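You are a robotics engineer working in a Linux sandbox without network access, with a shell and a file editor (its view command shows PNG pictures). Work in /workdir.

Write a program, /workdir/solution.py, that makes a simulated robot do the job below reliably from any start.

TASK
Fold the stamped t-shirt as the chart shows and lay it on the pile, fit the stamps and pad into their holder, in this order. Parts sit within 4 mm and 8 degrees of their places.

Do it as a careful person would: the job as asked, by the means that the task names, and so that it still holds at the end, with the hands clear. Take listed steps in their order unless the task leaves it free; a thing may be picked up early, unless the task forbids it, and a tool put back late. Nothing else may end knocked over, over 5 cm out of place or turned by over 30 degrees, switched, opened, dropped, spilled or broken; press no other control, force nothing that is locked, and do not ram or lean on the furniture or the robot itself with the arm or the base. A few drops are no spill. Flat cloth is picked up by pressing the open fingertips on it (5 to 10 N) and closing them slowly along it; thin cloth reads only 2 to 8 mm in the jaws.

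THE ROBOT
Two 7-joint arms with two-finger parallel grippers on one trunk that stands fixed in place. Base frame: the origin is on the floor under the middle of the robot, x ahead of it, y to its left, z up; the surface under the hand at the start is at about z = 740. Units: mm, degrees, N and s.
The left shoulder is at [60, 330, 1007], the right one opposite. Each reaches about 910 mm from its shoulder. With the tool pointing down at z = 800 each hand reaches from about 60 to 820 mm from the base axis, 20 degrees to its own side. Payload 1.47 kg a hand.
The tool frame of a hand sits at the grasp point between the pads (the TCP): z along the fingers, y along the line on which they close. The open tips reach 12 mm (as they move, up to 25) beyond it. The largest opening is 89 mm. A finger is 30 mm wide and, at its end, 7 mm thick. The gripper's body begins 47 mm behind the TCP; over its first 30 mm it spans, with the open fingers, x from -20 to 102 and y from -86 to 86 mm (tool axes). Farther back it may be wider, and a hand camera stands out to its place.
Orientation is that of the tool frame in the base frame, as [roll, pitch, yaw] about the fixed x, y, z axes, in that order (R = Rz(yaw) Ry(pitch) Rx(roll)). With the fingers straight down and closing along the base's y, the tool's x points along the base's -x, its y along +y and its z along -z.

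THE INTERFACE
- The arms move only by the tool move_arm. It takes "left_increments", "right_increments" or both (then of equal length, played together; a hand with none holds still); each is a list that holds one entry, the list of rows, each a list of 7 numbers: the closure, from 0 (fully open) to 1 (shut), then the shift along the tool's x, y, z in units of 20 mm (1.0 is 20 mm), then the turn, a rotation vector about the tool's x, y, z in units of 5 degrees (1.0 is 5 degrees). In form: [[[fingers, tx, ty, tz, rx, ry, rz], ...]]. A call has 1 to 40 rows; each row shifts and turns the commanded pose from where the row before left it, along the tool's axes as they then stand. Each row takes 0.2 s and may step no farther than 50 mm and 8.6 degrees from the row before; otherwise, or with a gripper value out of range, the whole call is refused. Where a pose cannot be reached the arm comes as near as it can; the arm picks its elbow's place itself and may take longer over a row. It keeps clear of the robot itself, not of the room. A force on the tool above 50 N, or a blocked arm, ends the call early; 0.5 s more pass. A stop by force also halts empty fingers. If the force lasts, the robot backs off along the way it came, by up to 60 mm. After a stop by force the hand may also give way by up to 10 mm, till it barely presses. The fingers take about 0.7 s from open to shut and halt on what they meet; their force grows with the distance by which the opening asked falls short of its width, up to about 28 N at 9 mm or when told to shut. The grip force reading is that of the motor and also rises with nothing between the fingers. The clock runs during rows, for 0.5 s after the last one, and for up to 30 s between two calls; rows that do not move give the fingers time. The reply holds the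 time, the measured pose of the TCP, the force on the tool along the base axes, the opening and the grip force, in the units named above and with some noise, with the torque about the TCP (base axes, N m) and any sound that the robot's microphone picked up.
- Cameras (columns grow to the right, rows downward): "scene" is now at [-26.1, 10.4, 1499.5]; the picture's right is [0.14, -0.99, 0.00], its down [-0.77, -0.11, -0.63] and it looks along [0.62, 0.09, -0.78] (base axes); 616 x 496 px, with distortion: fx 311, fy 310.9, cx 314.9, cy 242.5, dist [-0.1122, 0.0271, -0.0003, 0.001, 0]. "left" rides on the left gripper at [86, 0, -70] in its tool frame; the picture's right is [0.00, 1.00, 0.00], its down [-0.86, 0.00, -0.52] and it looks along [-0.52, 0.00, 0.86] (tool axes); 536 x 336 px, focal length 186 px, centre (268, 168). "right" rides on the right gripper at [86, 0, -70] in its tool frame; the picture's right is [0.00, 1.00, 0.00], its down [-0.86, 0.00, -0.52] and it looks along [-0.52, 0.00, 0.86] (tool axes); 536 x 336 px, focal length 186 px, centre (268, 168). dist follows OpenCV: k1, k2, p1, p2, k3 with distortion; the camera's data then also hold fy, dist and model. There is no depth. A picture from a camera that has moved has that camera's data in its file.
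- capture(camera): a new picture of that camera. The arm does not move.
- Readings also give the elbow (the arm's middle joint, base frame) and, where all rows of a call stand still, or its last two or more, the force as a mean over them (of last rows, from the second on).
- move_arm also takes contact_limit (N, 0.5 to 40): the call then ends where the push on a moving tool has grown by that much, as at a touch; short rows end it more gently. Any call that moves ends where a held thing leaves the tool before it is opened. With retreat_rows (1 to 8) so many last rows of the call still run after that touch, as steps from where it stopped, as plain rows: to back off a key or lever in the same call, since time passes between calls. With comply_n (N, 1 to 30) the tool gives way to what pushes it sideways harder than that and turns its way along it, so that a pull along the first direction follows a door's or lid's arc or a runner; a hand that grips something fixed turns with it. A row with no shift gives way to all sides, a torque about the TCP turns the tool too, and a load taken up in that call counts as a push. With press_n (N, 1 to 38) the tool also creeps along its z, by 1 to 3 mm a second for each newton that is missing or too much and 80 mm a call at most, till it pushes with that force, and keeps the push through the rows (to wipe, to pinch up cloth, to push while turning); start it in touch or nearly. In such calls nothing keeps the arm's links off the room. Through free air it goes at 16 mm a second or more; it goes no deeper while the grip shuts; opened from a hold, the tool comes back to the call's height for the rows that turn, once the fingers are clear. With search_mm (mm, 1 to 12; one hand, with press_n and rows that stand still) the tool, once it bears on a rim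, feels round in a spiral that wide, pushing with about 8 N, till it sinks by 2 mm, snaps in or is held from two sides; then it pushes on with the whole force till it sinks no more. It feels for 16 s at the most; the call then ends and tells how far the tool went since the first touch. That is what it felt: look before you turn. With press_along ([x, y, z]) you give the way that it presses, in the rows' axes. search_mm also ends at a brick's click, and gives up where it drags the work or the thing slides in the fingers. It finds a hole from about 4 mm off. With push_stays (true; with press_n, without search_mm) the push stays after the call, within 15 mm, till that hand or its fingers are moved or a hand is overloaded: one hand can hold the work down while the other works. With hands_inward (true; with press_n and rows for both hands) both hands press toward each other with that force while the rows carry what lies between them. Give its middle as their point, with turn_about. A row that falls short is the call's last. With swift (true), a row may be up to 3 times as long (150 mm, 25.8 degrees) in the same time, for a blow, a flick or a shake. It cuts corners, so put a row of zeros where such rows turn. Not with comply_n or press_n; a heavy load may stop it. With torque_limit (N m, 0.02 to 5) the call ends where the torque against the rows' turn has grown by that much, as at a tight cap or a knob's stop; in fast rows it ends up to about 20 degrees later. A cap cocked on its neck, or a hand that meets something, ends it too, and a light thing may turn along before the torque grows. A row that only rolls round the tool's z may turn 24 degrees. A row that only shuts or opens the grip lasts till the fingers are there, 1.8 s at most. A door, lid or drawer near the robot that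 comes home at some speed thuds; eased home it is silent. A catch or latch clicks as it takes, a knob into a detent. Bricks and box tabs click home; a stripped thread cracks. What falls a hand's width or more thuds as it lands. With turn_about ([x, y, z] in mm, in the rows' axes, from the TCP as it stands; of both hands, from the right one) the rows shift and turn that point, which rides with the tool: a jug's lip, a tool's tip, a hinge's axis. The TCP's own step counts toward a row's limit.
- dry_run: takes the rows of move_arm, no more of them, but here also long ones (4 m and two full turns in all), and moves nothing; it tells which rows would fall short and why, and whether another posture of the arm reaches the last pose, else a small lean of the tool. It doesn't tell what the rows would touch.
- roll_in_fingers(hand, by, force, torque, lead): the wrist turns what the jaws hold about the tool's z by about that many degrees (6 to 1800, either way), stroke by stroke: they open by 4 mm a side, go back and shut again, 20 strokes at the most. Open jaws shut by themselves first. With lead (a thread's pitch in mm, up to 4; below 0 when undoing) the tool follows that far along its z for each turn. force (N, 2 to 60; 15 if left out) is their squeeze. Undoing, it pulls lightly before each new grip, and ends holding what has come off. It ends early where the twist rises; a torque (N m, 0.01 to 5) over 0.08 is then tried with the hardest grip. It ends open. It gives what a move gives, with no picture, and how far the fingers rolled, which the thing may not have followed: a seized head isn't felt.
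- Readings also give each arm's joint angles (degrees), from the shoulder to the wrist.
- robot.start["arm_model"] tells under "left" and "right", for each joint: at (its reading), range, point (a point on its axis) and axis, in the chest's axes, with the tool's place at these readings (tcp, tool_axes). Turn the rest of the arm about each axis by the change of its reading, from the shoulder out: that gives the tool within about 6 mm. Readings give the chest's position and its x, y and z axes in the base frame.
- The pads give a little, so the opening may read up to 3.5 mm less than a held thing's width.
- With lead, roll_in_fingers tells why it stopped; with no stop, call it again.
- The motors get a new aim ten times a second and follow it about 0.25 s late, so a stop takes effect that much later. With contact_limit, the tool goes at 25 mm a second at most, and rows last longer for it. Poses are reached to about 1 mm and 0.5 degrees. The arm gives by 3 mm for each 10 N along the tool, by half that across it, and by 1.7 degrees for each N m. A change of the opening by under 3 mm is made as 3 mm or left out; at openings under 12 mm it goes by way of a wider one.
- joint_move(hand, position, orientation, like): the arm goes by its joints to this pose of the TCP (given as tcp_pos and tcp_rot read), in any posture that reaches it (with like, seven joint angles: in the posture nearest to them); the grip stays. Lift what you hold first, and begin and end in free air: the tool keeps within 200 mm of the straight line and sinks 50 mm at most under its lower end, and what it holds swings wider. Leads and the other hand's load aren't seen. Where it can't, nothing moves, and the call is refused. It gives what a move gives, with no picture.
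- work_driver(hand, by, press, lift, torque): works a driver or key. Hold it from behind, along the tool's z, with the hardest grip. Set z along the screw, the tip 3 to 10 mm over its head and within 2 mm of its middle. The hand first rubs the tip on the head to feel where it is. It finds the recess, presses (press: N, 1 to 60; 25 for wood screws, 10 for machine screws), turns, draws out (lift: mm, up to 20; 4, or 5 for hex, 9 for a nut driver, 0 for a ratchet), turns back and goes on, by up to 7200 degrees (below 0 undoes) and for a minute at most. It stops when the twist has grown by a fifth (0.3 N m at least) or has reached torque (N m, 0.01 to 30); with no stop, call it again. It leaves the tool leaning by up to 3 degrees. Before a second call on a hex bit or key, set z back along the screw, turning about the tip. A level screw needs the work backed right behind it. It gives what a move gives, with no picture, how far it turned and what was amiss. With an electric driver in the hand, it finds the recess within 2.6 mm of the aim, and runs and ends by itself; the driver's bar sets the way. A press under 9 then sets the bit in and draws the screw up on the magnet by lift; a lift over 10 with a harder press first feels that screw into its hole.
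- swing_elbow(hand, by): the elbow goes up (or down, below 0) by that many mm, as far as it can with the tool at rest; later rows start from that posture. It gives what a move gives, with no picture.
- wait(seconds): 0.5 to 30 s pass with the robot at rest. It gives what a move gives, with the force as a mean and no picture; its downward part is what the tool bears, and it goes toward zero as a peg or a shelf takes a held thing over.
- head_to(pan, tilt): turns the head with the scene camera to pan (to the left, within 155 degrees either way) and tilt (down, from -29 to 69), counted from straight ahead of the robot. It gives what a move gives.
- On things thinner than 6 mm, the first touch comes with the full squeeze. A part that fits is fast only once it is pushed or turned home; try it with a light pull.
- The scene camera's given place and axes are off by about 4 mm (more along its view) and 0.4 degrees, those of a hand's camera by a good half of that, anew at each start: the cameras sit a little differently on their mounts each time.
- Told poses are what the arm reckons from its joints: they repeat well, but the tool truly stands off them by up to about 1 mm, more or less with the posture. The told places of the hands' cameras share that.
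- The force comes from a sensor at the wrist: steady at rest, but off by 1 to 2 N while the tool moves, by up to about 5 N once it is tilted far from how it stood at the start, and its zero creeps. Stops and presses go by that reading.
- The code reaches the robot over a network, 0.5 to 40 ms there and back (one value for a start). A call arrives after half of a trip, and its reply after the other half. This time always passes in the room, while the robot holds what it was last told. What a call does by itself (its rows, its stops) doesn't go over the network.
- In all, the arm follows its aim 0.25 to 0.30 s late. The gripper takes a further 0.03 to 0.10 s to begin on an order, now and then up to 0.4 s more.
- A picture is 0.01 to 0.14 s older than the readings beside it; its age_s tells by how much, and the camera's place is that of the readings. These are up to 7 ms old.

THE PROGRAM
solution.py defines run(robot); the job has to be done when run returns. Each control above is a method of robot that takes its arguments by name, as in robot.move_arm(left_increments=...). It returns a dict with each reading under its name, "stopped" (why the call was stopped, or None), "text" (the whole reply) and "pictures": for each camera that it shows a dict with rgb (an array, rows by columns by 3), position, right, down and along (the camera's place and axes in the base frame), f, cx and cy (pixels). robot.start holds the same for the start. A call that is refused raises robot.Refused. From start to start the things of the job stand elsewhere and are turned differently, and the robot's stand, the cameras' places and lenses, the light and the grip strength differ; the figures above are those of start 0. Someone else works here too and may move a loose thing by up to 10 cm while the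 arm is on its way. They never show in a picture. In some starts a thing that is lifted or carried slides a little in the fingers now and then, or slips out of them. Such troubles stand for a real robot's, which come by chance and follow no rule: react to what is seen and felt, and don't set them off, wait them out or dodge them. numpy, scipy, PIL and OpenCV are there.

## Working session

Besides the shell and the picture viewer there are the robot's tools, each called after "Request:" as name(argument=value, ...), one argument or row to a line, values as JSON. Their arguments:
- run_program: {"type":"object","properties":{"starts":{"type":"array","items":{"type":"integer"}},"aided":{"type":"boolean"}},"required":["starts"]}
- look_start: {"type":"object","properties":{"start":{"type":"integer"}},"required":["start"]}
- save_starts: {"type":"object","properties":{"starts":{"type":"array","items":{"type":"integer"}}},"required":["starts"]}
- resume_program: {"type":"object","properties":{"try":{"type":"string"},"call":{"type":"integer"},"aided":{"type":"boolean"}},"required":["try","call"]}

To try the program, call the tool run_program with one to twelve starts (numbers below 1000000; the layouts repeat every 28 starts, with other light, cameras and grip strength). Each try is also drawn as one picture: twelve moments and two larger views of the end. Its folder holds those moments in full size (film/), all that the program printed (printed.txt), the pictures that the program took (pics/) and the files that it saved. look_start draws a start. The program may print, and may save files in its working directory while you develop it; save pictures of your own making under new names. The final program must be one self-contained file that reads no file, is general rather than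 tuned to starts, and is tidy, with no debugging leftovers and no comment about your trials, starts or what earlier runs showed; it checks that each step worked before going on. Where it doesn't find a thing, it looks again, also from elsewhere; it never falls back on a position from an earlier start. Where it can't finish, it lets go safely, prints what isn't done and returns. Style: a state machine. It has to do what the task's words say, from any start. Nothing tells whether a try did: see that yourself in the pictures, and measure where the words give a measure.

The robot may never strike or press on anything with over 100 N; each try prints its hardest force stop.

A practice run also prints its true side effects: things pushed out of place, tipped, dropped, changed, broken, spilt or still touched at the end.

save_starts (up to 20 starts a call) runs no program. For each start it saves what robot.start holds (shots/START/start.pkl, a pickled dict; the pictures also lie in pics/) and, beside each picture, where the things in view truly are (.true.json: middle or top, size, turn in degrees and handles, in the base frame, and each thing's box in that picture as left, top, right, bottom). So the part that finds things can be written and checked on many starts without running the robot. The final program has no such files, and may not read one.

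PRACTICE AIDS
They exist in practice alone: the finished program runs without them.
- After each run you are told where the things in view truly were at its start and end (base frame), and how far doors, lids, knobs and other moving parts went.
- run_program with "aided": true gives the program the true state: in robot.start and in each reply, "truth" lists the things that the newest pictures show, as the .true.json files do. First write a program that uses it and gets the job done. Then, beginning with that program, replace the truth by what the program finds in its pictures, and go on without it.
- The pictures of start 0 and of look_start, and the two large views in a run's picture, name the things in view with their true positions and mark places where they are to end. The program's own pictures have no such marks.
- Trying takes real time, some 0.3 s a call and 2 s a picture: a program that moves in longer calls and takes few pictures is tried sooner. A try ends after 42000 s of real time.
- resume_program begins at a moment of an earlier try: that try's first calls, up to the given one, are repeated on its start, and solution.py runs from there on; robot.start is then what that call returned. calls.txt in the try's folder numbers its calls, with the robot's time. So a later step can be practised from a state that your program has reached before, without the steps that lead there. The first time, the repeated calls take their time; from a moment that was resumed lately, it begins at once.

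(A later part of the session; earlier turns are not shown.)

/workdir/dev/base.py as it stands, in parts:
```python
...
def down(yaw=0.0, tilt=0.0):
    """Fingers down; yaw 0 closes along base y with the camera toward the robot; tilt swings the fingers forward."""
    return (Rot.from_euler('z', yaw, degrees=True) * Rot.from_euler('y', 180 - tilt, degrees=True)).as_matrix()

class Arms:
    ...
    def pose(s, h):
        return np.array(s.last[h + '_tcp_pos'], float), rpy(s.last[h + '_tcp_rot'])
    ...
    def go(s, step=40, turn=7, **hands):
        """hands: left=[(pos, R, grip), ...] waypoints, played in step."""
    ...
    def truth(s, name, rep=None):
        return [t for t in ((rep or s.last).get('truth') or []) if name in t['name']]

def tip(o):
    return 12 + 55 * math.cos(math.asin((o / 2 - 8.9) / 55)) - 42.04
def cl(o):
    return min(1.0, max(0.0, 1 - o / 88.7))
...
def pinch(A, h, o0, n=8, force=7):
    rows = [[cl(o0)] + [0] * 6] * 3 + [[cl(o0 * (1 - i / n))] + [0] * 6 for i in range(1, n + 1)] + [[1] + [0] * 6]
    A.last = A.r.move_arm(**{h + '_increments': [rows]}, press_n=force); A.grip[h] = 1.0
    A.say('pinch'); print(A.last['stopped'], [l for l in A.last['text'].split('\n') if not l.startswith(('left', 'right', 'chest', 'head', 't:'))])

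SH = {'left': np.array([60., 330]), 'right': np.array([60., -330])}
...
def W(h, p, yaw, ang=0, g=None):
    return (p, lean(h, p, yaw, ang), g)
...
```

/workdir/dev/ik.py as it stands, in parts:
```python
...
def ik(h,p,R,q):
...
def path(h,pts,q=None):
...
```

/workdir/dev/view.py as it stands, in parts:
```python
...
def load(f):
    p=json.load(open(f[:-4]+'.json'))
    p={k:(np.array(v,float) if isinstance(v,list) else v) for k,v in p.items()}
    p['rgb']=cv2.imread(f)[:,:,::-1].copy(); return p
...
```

View /workdir/tmp/a.png

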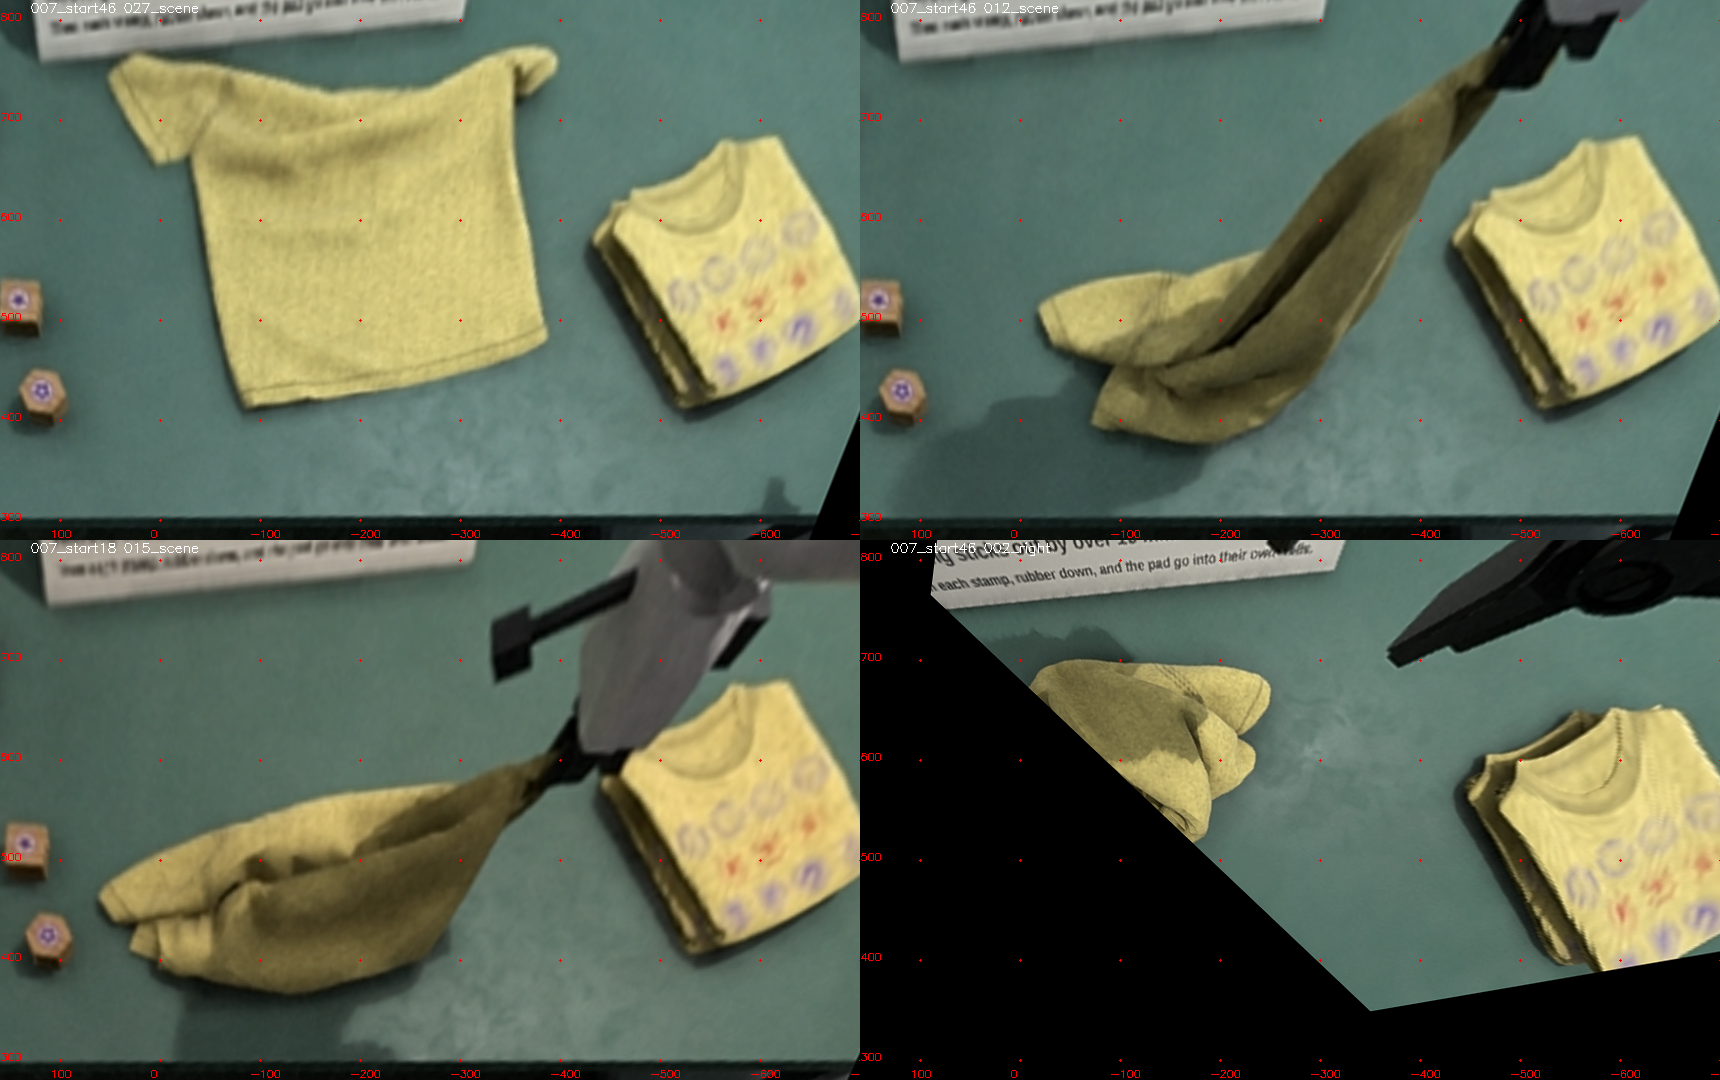

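```bash
cd /workdir
cat >> dev/base.py <<'E'

KEYS = {327.7: 0, 343.3: 1, 287.2: 2, 359.7: 3, 366.0: 4, 337.1: 5, 364.8: 6, 285.3: 7, 310.7: 8, 352.6: 9, 356.3: 10, 304.1: 11}
def unit(v): v = np.array(v, float); return v / np.linalg.norm(v)
def ang(v): return math.degrees(math.atan2(v[1], v[0]))
def tilt(R, toward, deg):
    """Lean the hand's body toward a horizontal direction."""
    d = unit(toward[:2]); return Rot.from_rotvec(np.array([-d[1], d[0], 0]) * np.radians(deg)).as_matrix() @ R
def at(tipp, R, o=4): return np.array(tipp, float) - R[:, 2] * tip(o)
def need(h, tipp, R):
    """Lean outward as far as the reach needs."""
    s = np.r_[SH[h], 1007]
    for a in range(0, 75, 3):
        Q = tilt(R, SH[h] - np.array(tipp[:2]), a); z = Q[:, 2]
        w = at(tipp, Q) - 247 * z - s; rad = w - (w @ z) * z
        if np.linalg.norm(w - 76 * unit(rad)) < 628: break
    return Q
def TP(h, tipp, R, g=None):
    Q = need(h, tipp, R); return (at(tipp, Q), Q, g)
def yawnow(A, h):
    R = A.pose(h)[1]; return ang([R[1, 1], -R[0, 1]])
def turn_to(h, y0, y1):
    lo, hi = (-25, 325) if h == 'left' else (-325, 25)
    w = lambda y: (y - lo) % 360 + lo
    return w(y0), w(y1)
def pinch2(A, plan, o0=40, force=7, n=4, zhover=800, zlow=750):
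    """plan: hand -> (anchor point xy, direction from the anchored finger to the other, R)"""
    way = {}
    for h, (p, d, R) in plan.items():
        c = np.array(p) + unit(d) * o0 / 2
        way[h] = [(at([*c, zhover], R, o0), R, cl(o0)), (at([*c, zlow], R, o0), R, cl(o0))]
    A.go(step=48, turn=8.3, **way)
    args = {}
    for h, (p, d, R) in plan.items():
        s = R.T @ np.r_[-unit(d), 0] * (o0 / 2 - 2) / n / 20
        args[h + '_increments'] = [[[cl(o0)] + [0] * 6] * 4 + [[cl(o0 * (1 - i / n)), *map(float, s), 0, 0, 0] for i in range(1, n + 1)] + [[1] + [0] * 6]]
        A.grip[h] = 1.0
    A.last = A.r.move_arm(**args, press_n=force)
def brief(A, tag, t0, cam='scene'):
    r = A.r.capture(camera=cam); L = A.last; t = A.truth('stamped', r)
    t = t[0] if t else {}
    open('log.txt', 'a').write(f"{tag} t{L['t']} real{time.time()-t0:.0f} " + ' '.join(f"{h[0]}{np.round(L[h+'_tcp_pos']).astype(int).tolist()} o{L[h+'_opening']} F{L[h+'_contact_force'][2]}" for h in ('left', 'right')) + f" | {np.array(t.get('own_corners', [])).astype(int).tolist()} n{t.get('neck')} top{t.get('top_z')} open{t.get('lies_open')} c{np.array(t.get('corners', [])).astype(int).tolist()}\n")
    return t
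E
cat > dev/e4.py <<'E'
def swing(A, h, p, y1, g=None):
    y0, y1 = turn_to(h, yawnow(A, h), y1); q = A.pose(h)[0]
    return [(q + (np.array(p) - q) * k / 4, down(y0 + (y1 - y0) * k / 4), g) for k in range(1, 5)]
def run(robot):
    A = Arms(robot); t0 = time.time()
    V = KEYS[robot.start['pictures']['scene']['f']]
    log = lambda tag, cam='scene': brief(A, tag, t0, cam)
    LR = ('left', 'right'); G = dict(step=48, turn=8.3)
    oc = np.array(A.truth('stamped')[0]['own_corners'])[:, :2]
    d = oc[3] - oc[2]; rot = ang(d) + 32.6
    Rz = Rot.from_euler('z', rot, degrees=True).as_matrix()[:2, :2]
    xy = oc[3] + Rz @ np.array([11, -2])
    A.go(left=W('left', [400, 150, 950], 90, 0, cl(45)), right=[W('right', [*xy, 900], rot, 0, cl(45)), W('right', [*xy, 776], rot)], **G)
    pinch(A, 'right', 45, n=4)
    A.go(right=[W('right', [*(xy - [20, 0]), 900], rot), W('right', [480, -60, 1235], -70, 20)], **G)
    A.go(right=W('right', [480, -330, 1020], -90, 0), step=35)
    b = np.array(log('rope')['own_corners'])[2][:2]
    A.go(left=[W('left', [*b, 830], 90), W('left', [*b, 773], 90)], **G); pinch(A, 'left', 45, n=4)
    A.go(left=[W('left', [*b, 900], 90), W('left', [330, 50, 1170], 90)], right=[W('right', [470, -330, 1050], -90), W('right', [330, -365, 1170], -90)], **G); log('both')
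    A.go(left=[W('left', [310, 50, 1100], 90), W('left', [700, 50, 780], 90, 12)], right=[W('right', [310, -365, 1100], -90), W('right', [700, -365, 780], -90, 0)], step=40)
    def away(g=0.55):
        A.go(**{h: [(None, None, g), (A.pose(h)[0] + [0, 0, 60], None, g)] for h in LR}, **G)
    def park():
        A.go(left=swing(A, 'left', [380, 230, 900], yawnow(A, 'left')), right=swing(A, 'right', [380, -560, 900], yawnow(A, 'right')), **G)
    away(); park()
    t = log('laid'); oc = np.array(t['own_corners'])[:, :2]
    hl, hr = sorted(oc[:2], key=lambda p: -p[1]); v = unit(hl - hr); u = np.array([v[1], -v[0]]); a = ang(u)
    pinch2(A, {'left': (hl + 25 * u - 18 * v, -u, down(a + 90)), 'right': (hr + 25 * u + 18 * v, -u, down(a - 90))}); log('hem')
    yc = -160; w = 135
    def both(pts, **kw):
        A.go(left=[TP('left', [x, yc + w, z], down(90)) for x, z in pts], right=[TP('right', [x, yc - w, z], down(-90)) for x, z in pts], **kw)
    if V % 3 == 0:
        both([(480, 900), (640, 1190), (745, 1190)], **G); log('hang')
        both([(745, 1140), (350, 760), (335, 752)], step=35)
    elif V % 3 == 1:
        both([(480, 900), (640, 1190), (745, 1170)], **G)
        both([(600, 930), (350, 760), (335, 752)], **G)
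    else:
        both([(480, 850), (750, 1050), (750, 1140)], **G); log('hang')
        both([(720, 1100), (350, 760), (335, 752)], step=35)
    away(); park()
    def frame(t):
        oc = np.array(t['own_corners'])[:, :2]
        hl, hr = sorted(oc[:2], key=lambda p: -p[1]); O = (hl + hr) / 2
        u = unit(np.array(t['neck'][:2]) - O); v = np.array([-u[1], u[0]])
        sl, sr = (oc[2], oc[3]) if (oc[2] - oc[3]) @ v > 0 else (oc[3], oc[2])
        return O, u, v, {1: hl, -1: hr}, {1: sl, -1: sr}, (np.array(t['neck'][:2]) - O) @ u
    t = log('flat'); O, u, v, H, S, L = frame(t); a = ang(u)
    open('log.txt', 'a').write(f"  L {L:.0f} sleeves {[(round((S[s]-O)@v), round((S[s]-O)@u)) for s in (1,-1)]}\n")
    if L < 370: return
    f = 90; lean_end = [0, 35][V // 3 % 2]
    for s in (1, -1):
        far, near = ('left', 'right') if s == 1 else ('right', 'left')
        pts = {near: H[s] + 20 * u - s * 25 * v, far: S[s] - 18 * u - s * 28 * v}
        yaw = {'left': a + 180, 'right': a - 180}; yaw[far] = a + (10 if far == 'left' else -10) * 0
        R = {h: down(yaw[h]) for h in LR}
        A.go(**{h: swing(A, h, [*(pts[h] + (s * 40 * v if h == far else -s * 40 * v)), 860], yaw[h], cl(40)) for h in LR}, **G)
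        pinch2(A, {h: (pts[h], s * v, R[h]) for h in LR}); log('side-grip', far)
        way = {}
        for h in LR:
            rho = s * (pts[h] - O) @ v - f; c = pts[h] - s * rho * v
            way[h] = [TP(h, [*(c + s * v * rho * math.cos(th)), 744 + 0.8 * rho * math.sin(th) + 10 * th / math.pi], tilt(R[h], -s * v, lean_end * th / math.pi)) for th in np.linspace(0, math.pi, 9)[1:]]
        A.go(**way, **G); log('side-held')
        away(cl(30)); park(); t = log('side')
        H2 = frame(t)[3]; S = frame(t)[4] if s == -1 else {1: S[1], -1: min(np.array(t['own_corners'])[2:, :2], key=lambda p: p[1])}; H[-1] = H2[-1]
    pts = {'left': O + 25 * u + 66 * v, 'right': O + 25 * u - 66 * v}
    R = {'left': tilt(down(a + 270), v, 12), 'right': tilt(down(a - 270), -v, 12)}
    A.go(**{h: swing(A, h, [*(pts[h] + (60 if h == 'left' else -60) * v), 860], a + (270 if h == 'left' else -270), cl(40)) for h in LR}, **G)
    pinch2(A, {h: (pts[h], -u, R[h]) for h in LR}, zlow=755); log('half-grip')
    rho = (L + 8) / 2 - 25
    A.go(**{h: [TP(h, [*(pts[h] + u * rho * (1 - math.cos(th))), 744 + 0.8 * rho * math.sin(th) + 18 * th / math.pi], tilt(R[h], u, lean_end * 0.5 * th / math.pi)) for th in np.linspace(0, math.pi, 13)[1:]] for h in LR}, **G); log('half-held')
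    away(cl(30)); park(); t = log('half')
    C = O + u * (L + 8) * 0.75
    P = np.array([527., -563]); pu = np.array([math.cos(math.radians(29)), math.sin(math.radians(29))]); pv = np.array([-pu[1], pu[0]])
    T = V // 4
    d, e, half = [(u, pu, 112), (-u, -pu, 112), (-v, pv, 92)][T]
    y0 = [a - 90, a - 270, a][T]; y1 = [ang(pu) - 270, ang(pu) - 90, ang(pu) - 40 * 0 - 0][T]
    if T == 2: y0, y1 = a - 180, ang(pu) - 180
    g = C + d * (half - [45, 35, 35][T])
    A.go(right=swing(A, 'right', [*g, 860], y0, cl(60)), **G)
    pinch2(A, {'right': (g, d, down(y0))}, o0=60, zlow=762, n=5); log('carry-grip', 'right')
    ln = 2 * half - 35
    A.go(right=[TP('right', [*(g - d * ln * (1 - math.cos(th))), 750 + (ln + 15) * math.sin(th)], down(y0)) for th in np.linspace(0, math.pi / 2, 7)[1:]], **G)
    q = A.pose('right')[0]; q[2] += 60; A.go(right=(q, down(y0)), **G); log('carry-hang')
    st = P - e * (half + 5)
    A.go(right=swing(A, 'right', [*st, q[2]], y1), step=30, turn=8.3); log('carry-over')
    A.go(right=[TP('right', [*(st + e * ln * math.sin(th)), 797 + (ln - 12) * math.cos(th) * (1 - 0.25 * math.sin(2 * th))], down(y1)) for th in np.linspace(0, math.pi / 2, 10)], **G); log('carry-down')
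    A.go(right=[(None, None, cl(45)), (A.pose('right')[0] + [0, 0, 170], None, cl(45))], **G); log('done', 'right')
    A.go(right=([300, -650, 1000], None), **G); log('end')
E
sed -i "s/    A.say('pinch'); print.*//" dev/base.py
cat dev/base.py dev/e4.py > solution.py
cat > dev/fake.py <<'E'
"""Kinematic stand-in for the robot: checks row limits, reach (own IK) and that the code runs."""
import sys, pickle, json, numpy as np, runpy
sys.path.insert(0,'/workdir/dev')
from scipy.spatial.transform import Rotation as Rot
import ik
class Refused(Exception): pass
class Fake:
    Refused=Refused
    def __init__(s,start,truths=None):
        s.start=pickle.load(open(f'/workdir/shots/{start}/start.pkl','rb'))
        s.start['truth']=json.load(open(f'/workdir/shots/{start}/pics/000_scene.true.json'))['things']
        s.st=dict(s.start); s.n=0; s.truths=truths
        s.q={h:np.array(s.start[h+'_joint angles']) for h in ('left','right')}
    def move_arm(s,**kw):
        s.n+=1; s.st=dict(s.st); nr=0
        for h in ('left','right'):
            if h+'_increments' not in kw: continue
            p=np.array(s.st[h+'_tcp_pos'],float); R=Rot.from_euler('xyz',s.st[h+'_tcp_rot'],degrees=True).as_matrix()
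            rows=kw[h+'_increments'][0]; assert 1<=len(rows)<=40; nr=len(rows); worst=(0,0); k=3 if kw.get('swift') else 1
            for r in rows:
                assert 0<=r[0]<=1 and np.linalg.norm(r[1:4])*20<=50*k and np.linalg.norm(r[4:])*5<=(24 if abs(r[4])+abs(r[5])<1e-6 else 8.6*k),r
                p=p+R@np.array(r[1:4])*20; R=R@Rot.from_rotvec(np.array(r[4:])*5,degrees=True).as_matrix()
                s.q[h],a,b=ik.ik(h,p,R,s.q[h]); 
                if a+b>worst[0]+worst[1]: worst=(a,b,p.round(),s.q[h].round())
            if worst[0]>3 or worst[1]>2: print('  call',s.n,h,'short',worst)
            s.st[h+'_tcp_pos']=p.tolist(); s.st[h+'_tcp_rot']=Rot.from_matrix(R).as_euler('xyz',degrees=True).tolist()
            s.st[h+'_opening']=max(4,88.7*(1-rows[-1][0])); s.st[h+'_joint angles']=s.q[h].tolist()
        s.st['t']=round(s.st['t']+0.2*nr+0.5,1)
        return s.st
    def capture(s,camera):
        s.n+=1
        return {'truth':s.truths(s),'pictures':{camera:s.start['pictures'][camera]}}
E
cat > tmp/t.py <<'E'
import sys,os; sys.path.insert(0,'/workdir/dev'); os.chdir('/tmp')
from fake import *
def tr(s):
    if s.st['t']<15: oc=[[485,-331,744],[391,-91,742],[509,-39,743],[481,-325,992]]; n=[0,0,0]
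    elif s.st['t']<32: oc=[[476,-377,742],[403,-75,744],[733,29,745],[721,-367,748]]; n=[636,-193,742]
    else: oc=[[312,-315,742],[312,-5,742],[662,75,742],[662,-395,742]]; n=[735,-160,742]
    return [{'name':'stamped t-shirt','own_corners':oc,'neck':n}]
for st in (18,130,326):
    if os.path.exists('log.txt'): os.remove('log.txt')
    print(st); runpy.run_path('/workdir/solution.py')['run'](Fake(st,tr))
print(''.join(l[:100].rstrip()+'\n' for l in open('log.txt')))
E
python3 tmp/t.py
```

```text
18
  call 39 right short (np.float64(0.10805229935957333), np.float64(22.936109071752867), array([ 446., -453.,  885.]), array([ -20.,   -6.,    2.,  138.,    0.,   48., -175.]))
130
  call 26 left short (np.float64(230.7257260163424), np.float64(17.948184630198423), array([ 631., -189.,  774.]), array([ 175.,  -94.,  -89.,   70., -128.,   91.,  -86.]))
  call 28 left short (np.float64(230.70983256819122), np.float64(17.946766573719096), array([ 631., -189.,  774.]), array([ 175.,  -94.,  -88.,   70., -128.,   91.,  -87.]))
  call 29 left short (np.float64(191.7595546819341), np.float64(15.186931307278828), array([ 618., -168.,  838.]), array([ 175.,  -85.,  -88.,   70., -113.,   93.,  -90.]))
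  call 31 left short (np.float64(213.7363749623893), np.float64(20.277046082428278), array([ 332., -250.,  860.]), array([175., -74., -91.,  86., -74.,  90., 101.]))
  call 32 left short (np.float64(301.35987968548596), np.float64(27.55179010647818), array([ 332., -310.,  824.]), array([175., -81., -91.,  81., -81.,  91., 103.]))
  call 33 left short (np.float64(299.5478031263544), np.float64(27.348000943064477), array([ 332., -310.,  774.]), array([175., -88., -90.,  81., -88.,  90., 104.]))
  call 35 left short (np.float64(239.514968641711), np.float64(21.835594537178224), array([ 332., -285.,  782.]), array([175., -88., -90.,  86., -89.,  86., 103.]))
  call 38 right short (np.float64(0.10495256638872158), np.float64(22.167685071809988), array([ 446., -450.,  884.]), array([ -17.,   -6.,   -0.,  138.,   -0.,   48., -175.]))
  call 41 left short (np.float64(22.672064642851765), np.float64(0.5562326694408086), array([317., -89., 778.]), array([ 175.,  -34., -124.,  130.,  -46.,   28.,  175.]))
  call 42 left short (np.float64(22.67206470698209), np.float64(0.5562326743593006), array([317., -89., 778.]), array([ 175.,  -34., -124.,  130.,  -46.,   28.,  175.]))
  call 44 left short (np.float64(63.8915051449441), np.float64(5.502724704424737), array([581., -89., 925.]), array([175., -71., -95.,  57., -56.,  91., 150.]))
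  call 46 left short (np.float64(33.972282544424985), np.float64(2.517297929127727), array([715., -82., 783.]), array([175., -93., -92.,  52., -76.,  61., 132.]))
  call 54 right short (np.float64(27.733496200544888), np.float64(2.404668569820836), array([ 744., -161., 1038.]), array([ 14.,  58.,  -0.,  20.,   0., 100., 104.]))
  call 56 right short (np.float64(170.68240320958395), np.float64(39.23400053323958), array([ 629., -506., 1038.]), array([ -16.,   83.,    3.,   -3.,   -5.,  139., -138.]))
  call 58 right short (np.float64(228.50398086427862), np.float64(99.26017344512988), array([ 486., -586.,  891.]), array([ -28.,  116.,    2.,   -3.,   -8.,  166., -156.]))
  call 60 right short (np.float64(219.2813031409449), np.float64(100.20860868440147), array([ 464., -598.,  907.]), array([ -31.,  115.,    2.,   -3.,   -9.,  168., -159.]))
  call 62 right short (np.float64(355.56380873742495), np.float64(166.88400383253943), array([ 300., -650., 1000.]), array([ -92.,  118.,  -62.,   -3.,  -92.,  146., -175.]))
326
  call 39 right short (np.float64(0.10495147113449763), np.float64(22.167295912937714), array([ 446., -450.,  884.]), array([ -17.,   -6.,   -0.,  138.,   -0.,   48., -175.]))
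rope t10.8 real0 l[400, 150, 950] o44.99999999999999 F0.0 r[480, -330, 1020] o4 F0.0 | [[485, -331,
both t17.5 real0 l[330, 50, 1170] o4 F0.0 r[330, -365, 1170] o4 F0.0 | [[476, -377, 742], [403, -75,
laid t24.2 real0 l[380, 230, 900] o39.915 F0.0 r[380, -560, 900] o39.915 F0.0 | [[476, -377, 742], [
hem t28.8 real0 l[430, -87, 774] o4 F0.0 r[494, -354, 774] o4 F0.0 | [[476, -377, 742], [403, -75, 7
hang t31.7 real0 l[736, -18, 1159] o4 F0.0 r[740, -296, 1162] o4 F0.0 | [[476, -377, 742], [403, -75
flat t39.0 real0 l[380, 230, 900] o39.915 F0.0 r[380, -560, 900] o39.915 F0.0 | [[312, -315, 742], [
  L 423 sleeves [(235, 350), (-235, 350)]
side-grip t45.5 real0 l[644, 49, 774] o4 F0.0 r[332, -28, 774] o4 F0.0 | [[312, -315, 742], [312, -5
side-held t47.6 real0 l[631, -189, 774] o4 F0.0 r[332, -124, 774] o4 F0.0 | [[312, -315, 742], [312,
side t52.0 real0 l[380, 230, 900] o30.0 F0.0 r[380, -560, 900] o30.0 F0.0 | [[312, -315, 742], [312,
side-grip t60.9 real0 l[332, -292, 774] o4 F0.0 r[644, -369, 774] o4 F0.0 | [[312, -315, 742], [312,
side-held t63.0 real0 l[332, -196, 774] o4 F0.0 r[644, -119, 774] o4 F0.0 | [[312, -315, 742], [312,
side t67.4 real1 l[380, 230, 900] o30.0 F0.0 r[380, -560, 900] o30.0 F0.0 | [[312, -315, 742], [312,
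half-grip t78.5 real1 l[335, -89, 778] o4 F0.0 r[335, -231, 778] o4 F0.0 | [[312, -315, 742], [312,
half-held t82.2 real1 l[715, -82, 783] o4 F0.0 r[722, -232, 786] o4 F0.0 | [[312, -315, 742], [312,
half t86.4 real1 l[380, 230, 900] o30.0 F0.0 r[380, -560, 900] o30.0 F0.0 | [[312, -315, 742], [312,
carry-grip t92.9 real1 l[380, 230, 900] o30.0 F0.0 r[635, -219, 783] o4 F0.0 | [[312, -315, 742], [3
carry-hang t95.5 real1 l[380, 230, 900] o30.0 F0.0 r[635, -68, 999] o4 F0.0 | [[312, -315, 742], [31
carry-over t100.0 real1 l[380, 230, 900] o30.0 F0.0 r[574, -648, 999] o4 F0.0 | [[312, -315, 742], [
carry-down t102.5 real1 l[380, 230, 900] o30.0 F0.0 r[502, -518, 822] o4 F0.0 | [[312, -315, 742], [
done t104.0 real1 l[380, 230, 900] o30.0 F0.0 r[502, -518, 992] o44.99999999999999 F0.0 | [[312, -31
end t105.7 real1 l[380, 230, 900] o30.0 F0.0 r[300, -650, 1000] o44.99999999999999 F0.0 | [[312, -31
```

```bash
cd /workdir && python3 - <<'E'
s=open('dev/e4.py').read()
s=s.replace("left=swing(A, 'left', [380, 230, 900], yawnow(A, 'left')), right=swing(A, 'right', [380, -560, 900], yawnow(A, 'right'))","left=swing(A, 'left', [380, 230, 900], 120), right=swing(A, 'right', [380, -560, 900], -120)")
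s=s.replace("return [(q + (np.array(p) - q) * k / 4, down(y0 + (y1 - y0) * k / 4), g) for k in range(1, 5)]","return [TP(h, q + (np.array(p) - q) * k / 4 - [0, 0, 24], down(y0 + (y1 - y0) * k / 4), g) for k in range(1, 5)]")
s=s.replace("q = A.pose('right')[0]; q[2] += 60; A.go(right=(q, down(y0)), **G)","q = A.pose('right')[0]; q[2] += 60; A.go(right=TP('right', q - [0, 0, 24], down(y0)), **G)")
s=s.replace("tilt(R[h], -s * v, lean_end * th / math.pi))","tilt(R[h], -s * v, (h == near) * lean_end * th / math.pi))")
s=s.replace("def run(robot):","def run(robot):\n    try: main(robot)\n    except robot.Refused as e: print('REFUSED', e)\ndef main(robot):")
open('dev/e4.py','w').write(s)
E
cat dev/base.py dev/e4.py > solution.py; python3 tmp/t.py | grep -v real
```

```text
18
130
  call 26 left short (np.float64(169.25607924449366), np.float64(12.866430469349826), array([ 638., -182.,  777.]), array([ 175.,  -92.,  -90.,   60., -100.,   73., -110.]))
  call 28 left short (np.float64(171.2757822519789), np.float64(13.027846902698922), array([ 638., -182.,  837.]), array([ 175.,  -86.,  -89.,   60.,  -95.,   77., -111.]))
  call 29 left short (np.float64(146.3229299834441), np.float64(11.409746820621727), array([ 625., -161.,  841.]), array([ 175.,  -84.,  -90.,   62.,  -92.,   81., -105.]))
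  call 31 left short (np.float64(213.78115318411352), np.float64(20.281832753352976), array([ 332., -250.,  861.]), array([175., -74., -91.,  86., -74.,  90., 101.]))
  call 32 left short (np.float64(301.35996081030174), np.float64(27.551800518789516), array([ 332., -310.,  824.]), array([175., -81., -91.,  81., -81.,  91., 103.]))
  call 33 left short (np.float64(299.5478031510787), np.float64(27.34800094624139), array([ 332., -310.,  774.]), array([175., -88., -90.,  81., -88.,  90., 104.]))
  call 35 left short (np.float64(239.51496864171136), np.float64(21.83559453717825), array([ 332., -285.,  782.]), array([175., -88., -90.,  86., -89.,  86., 103.]))
  call 41 left short (np.float64(22.672064642843374), np.float64(0.5562326694401685), array([317., -89., 778.]), array([ 175.,  -34., -124.,  130.,  -46.,   28.,  175.]))
  call 42 left short (np.float64(22.67206470698208), np.float64(0.5562326743593085), array([317., -89., 778.]), array([ 175.,  -34., -124.,  130.,  -46.,   28.,  175.]))
  call 44 left short (np.float64(63.89150514494389), np.float64(5.502724704424725), array([581., -89., 925.]), array([175., -71., -95.,  57., -56.,  91., 150.]))
  call 46 left short (np.float64(33.97228254442541), np.float64(2.5172979291277455), array([715., -82., 783.]), array([175., -93., -92.,  52., -76.,  61., 132.]))
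  call 47 left short (np.float64(20.327057085225142), np.float64(1.5425784008674392), array([701., -69., 846.]), array([175., -86., -91.,  54., -73.,  71., 129.]))
326
  L 423 sleeves [(235, 350), (-235, 350)]
```

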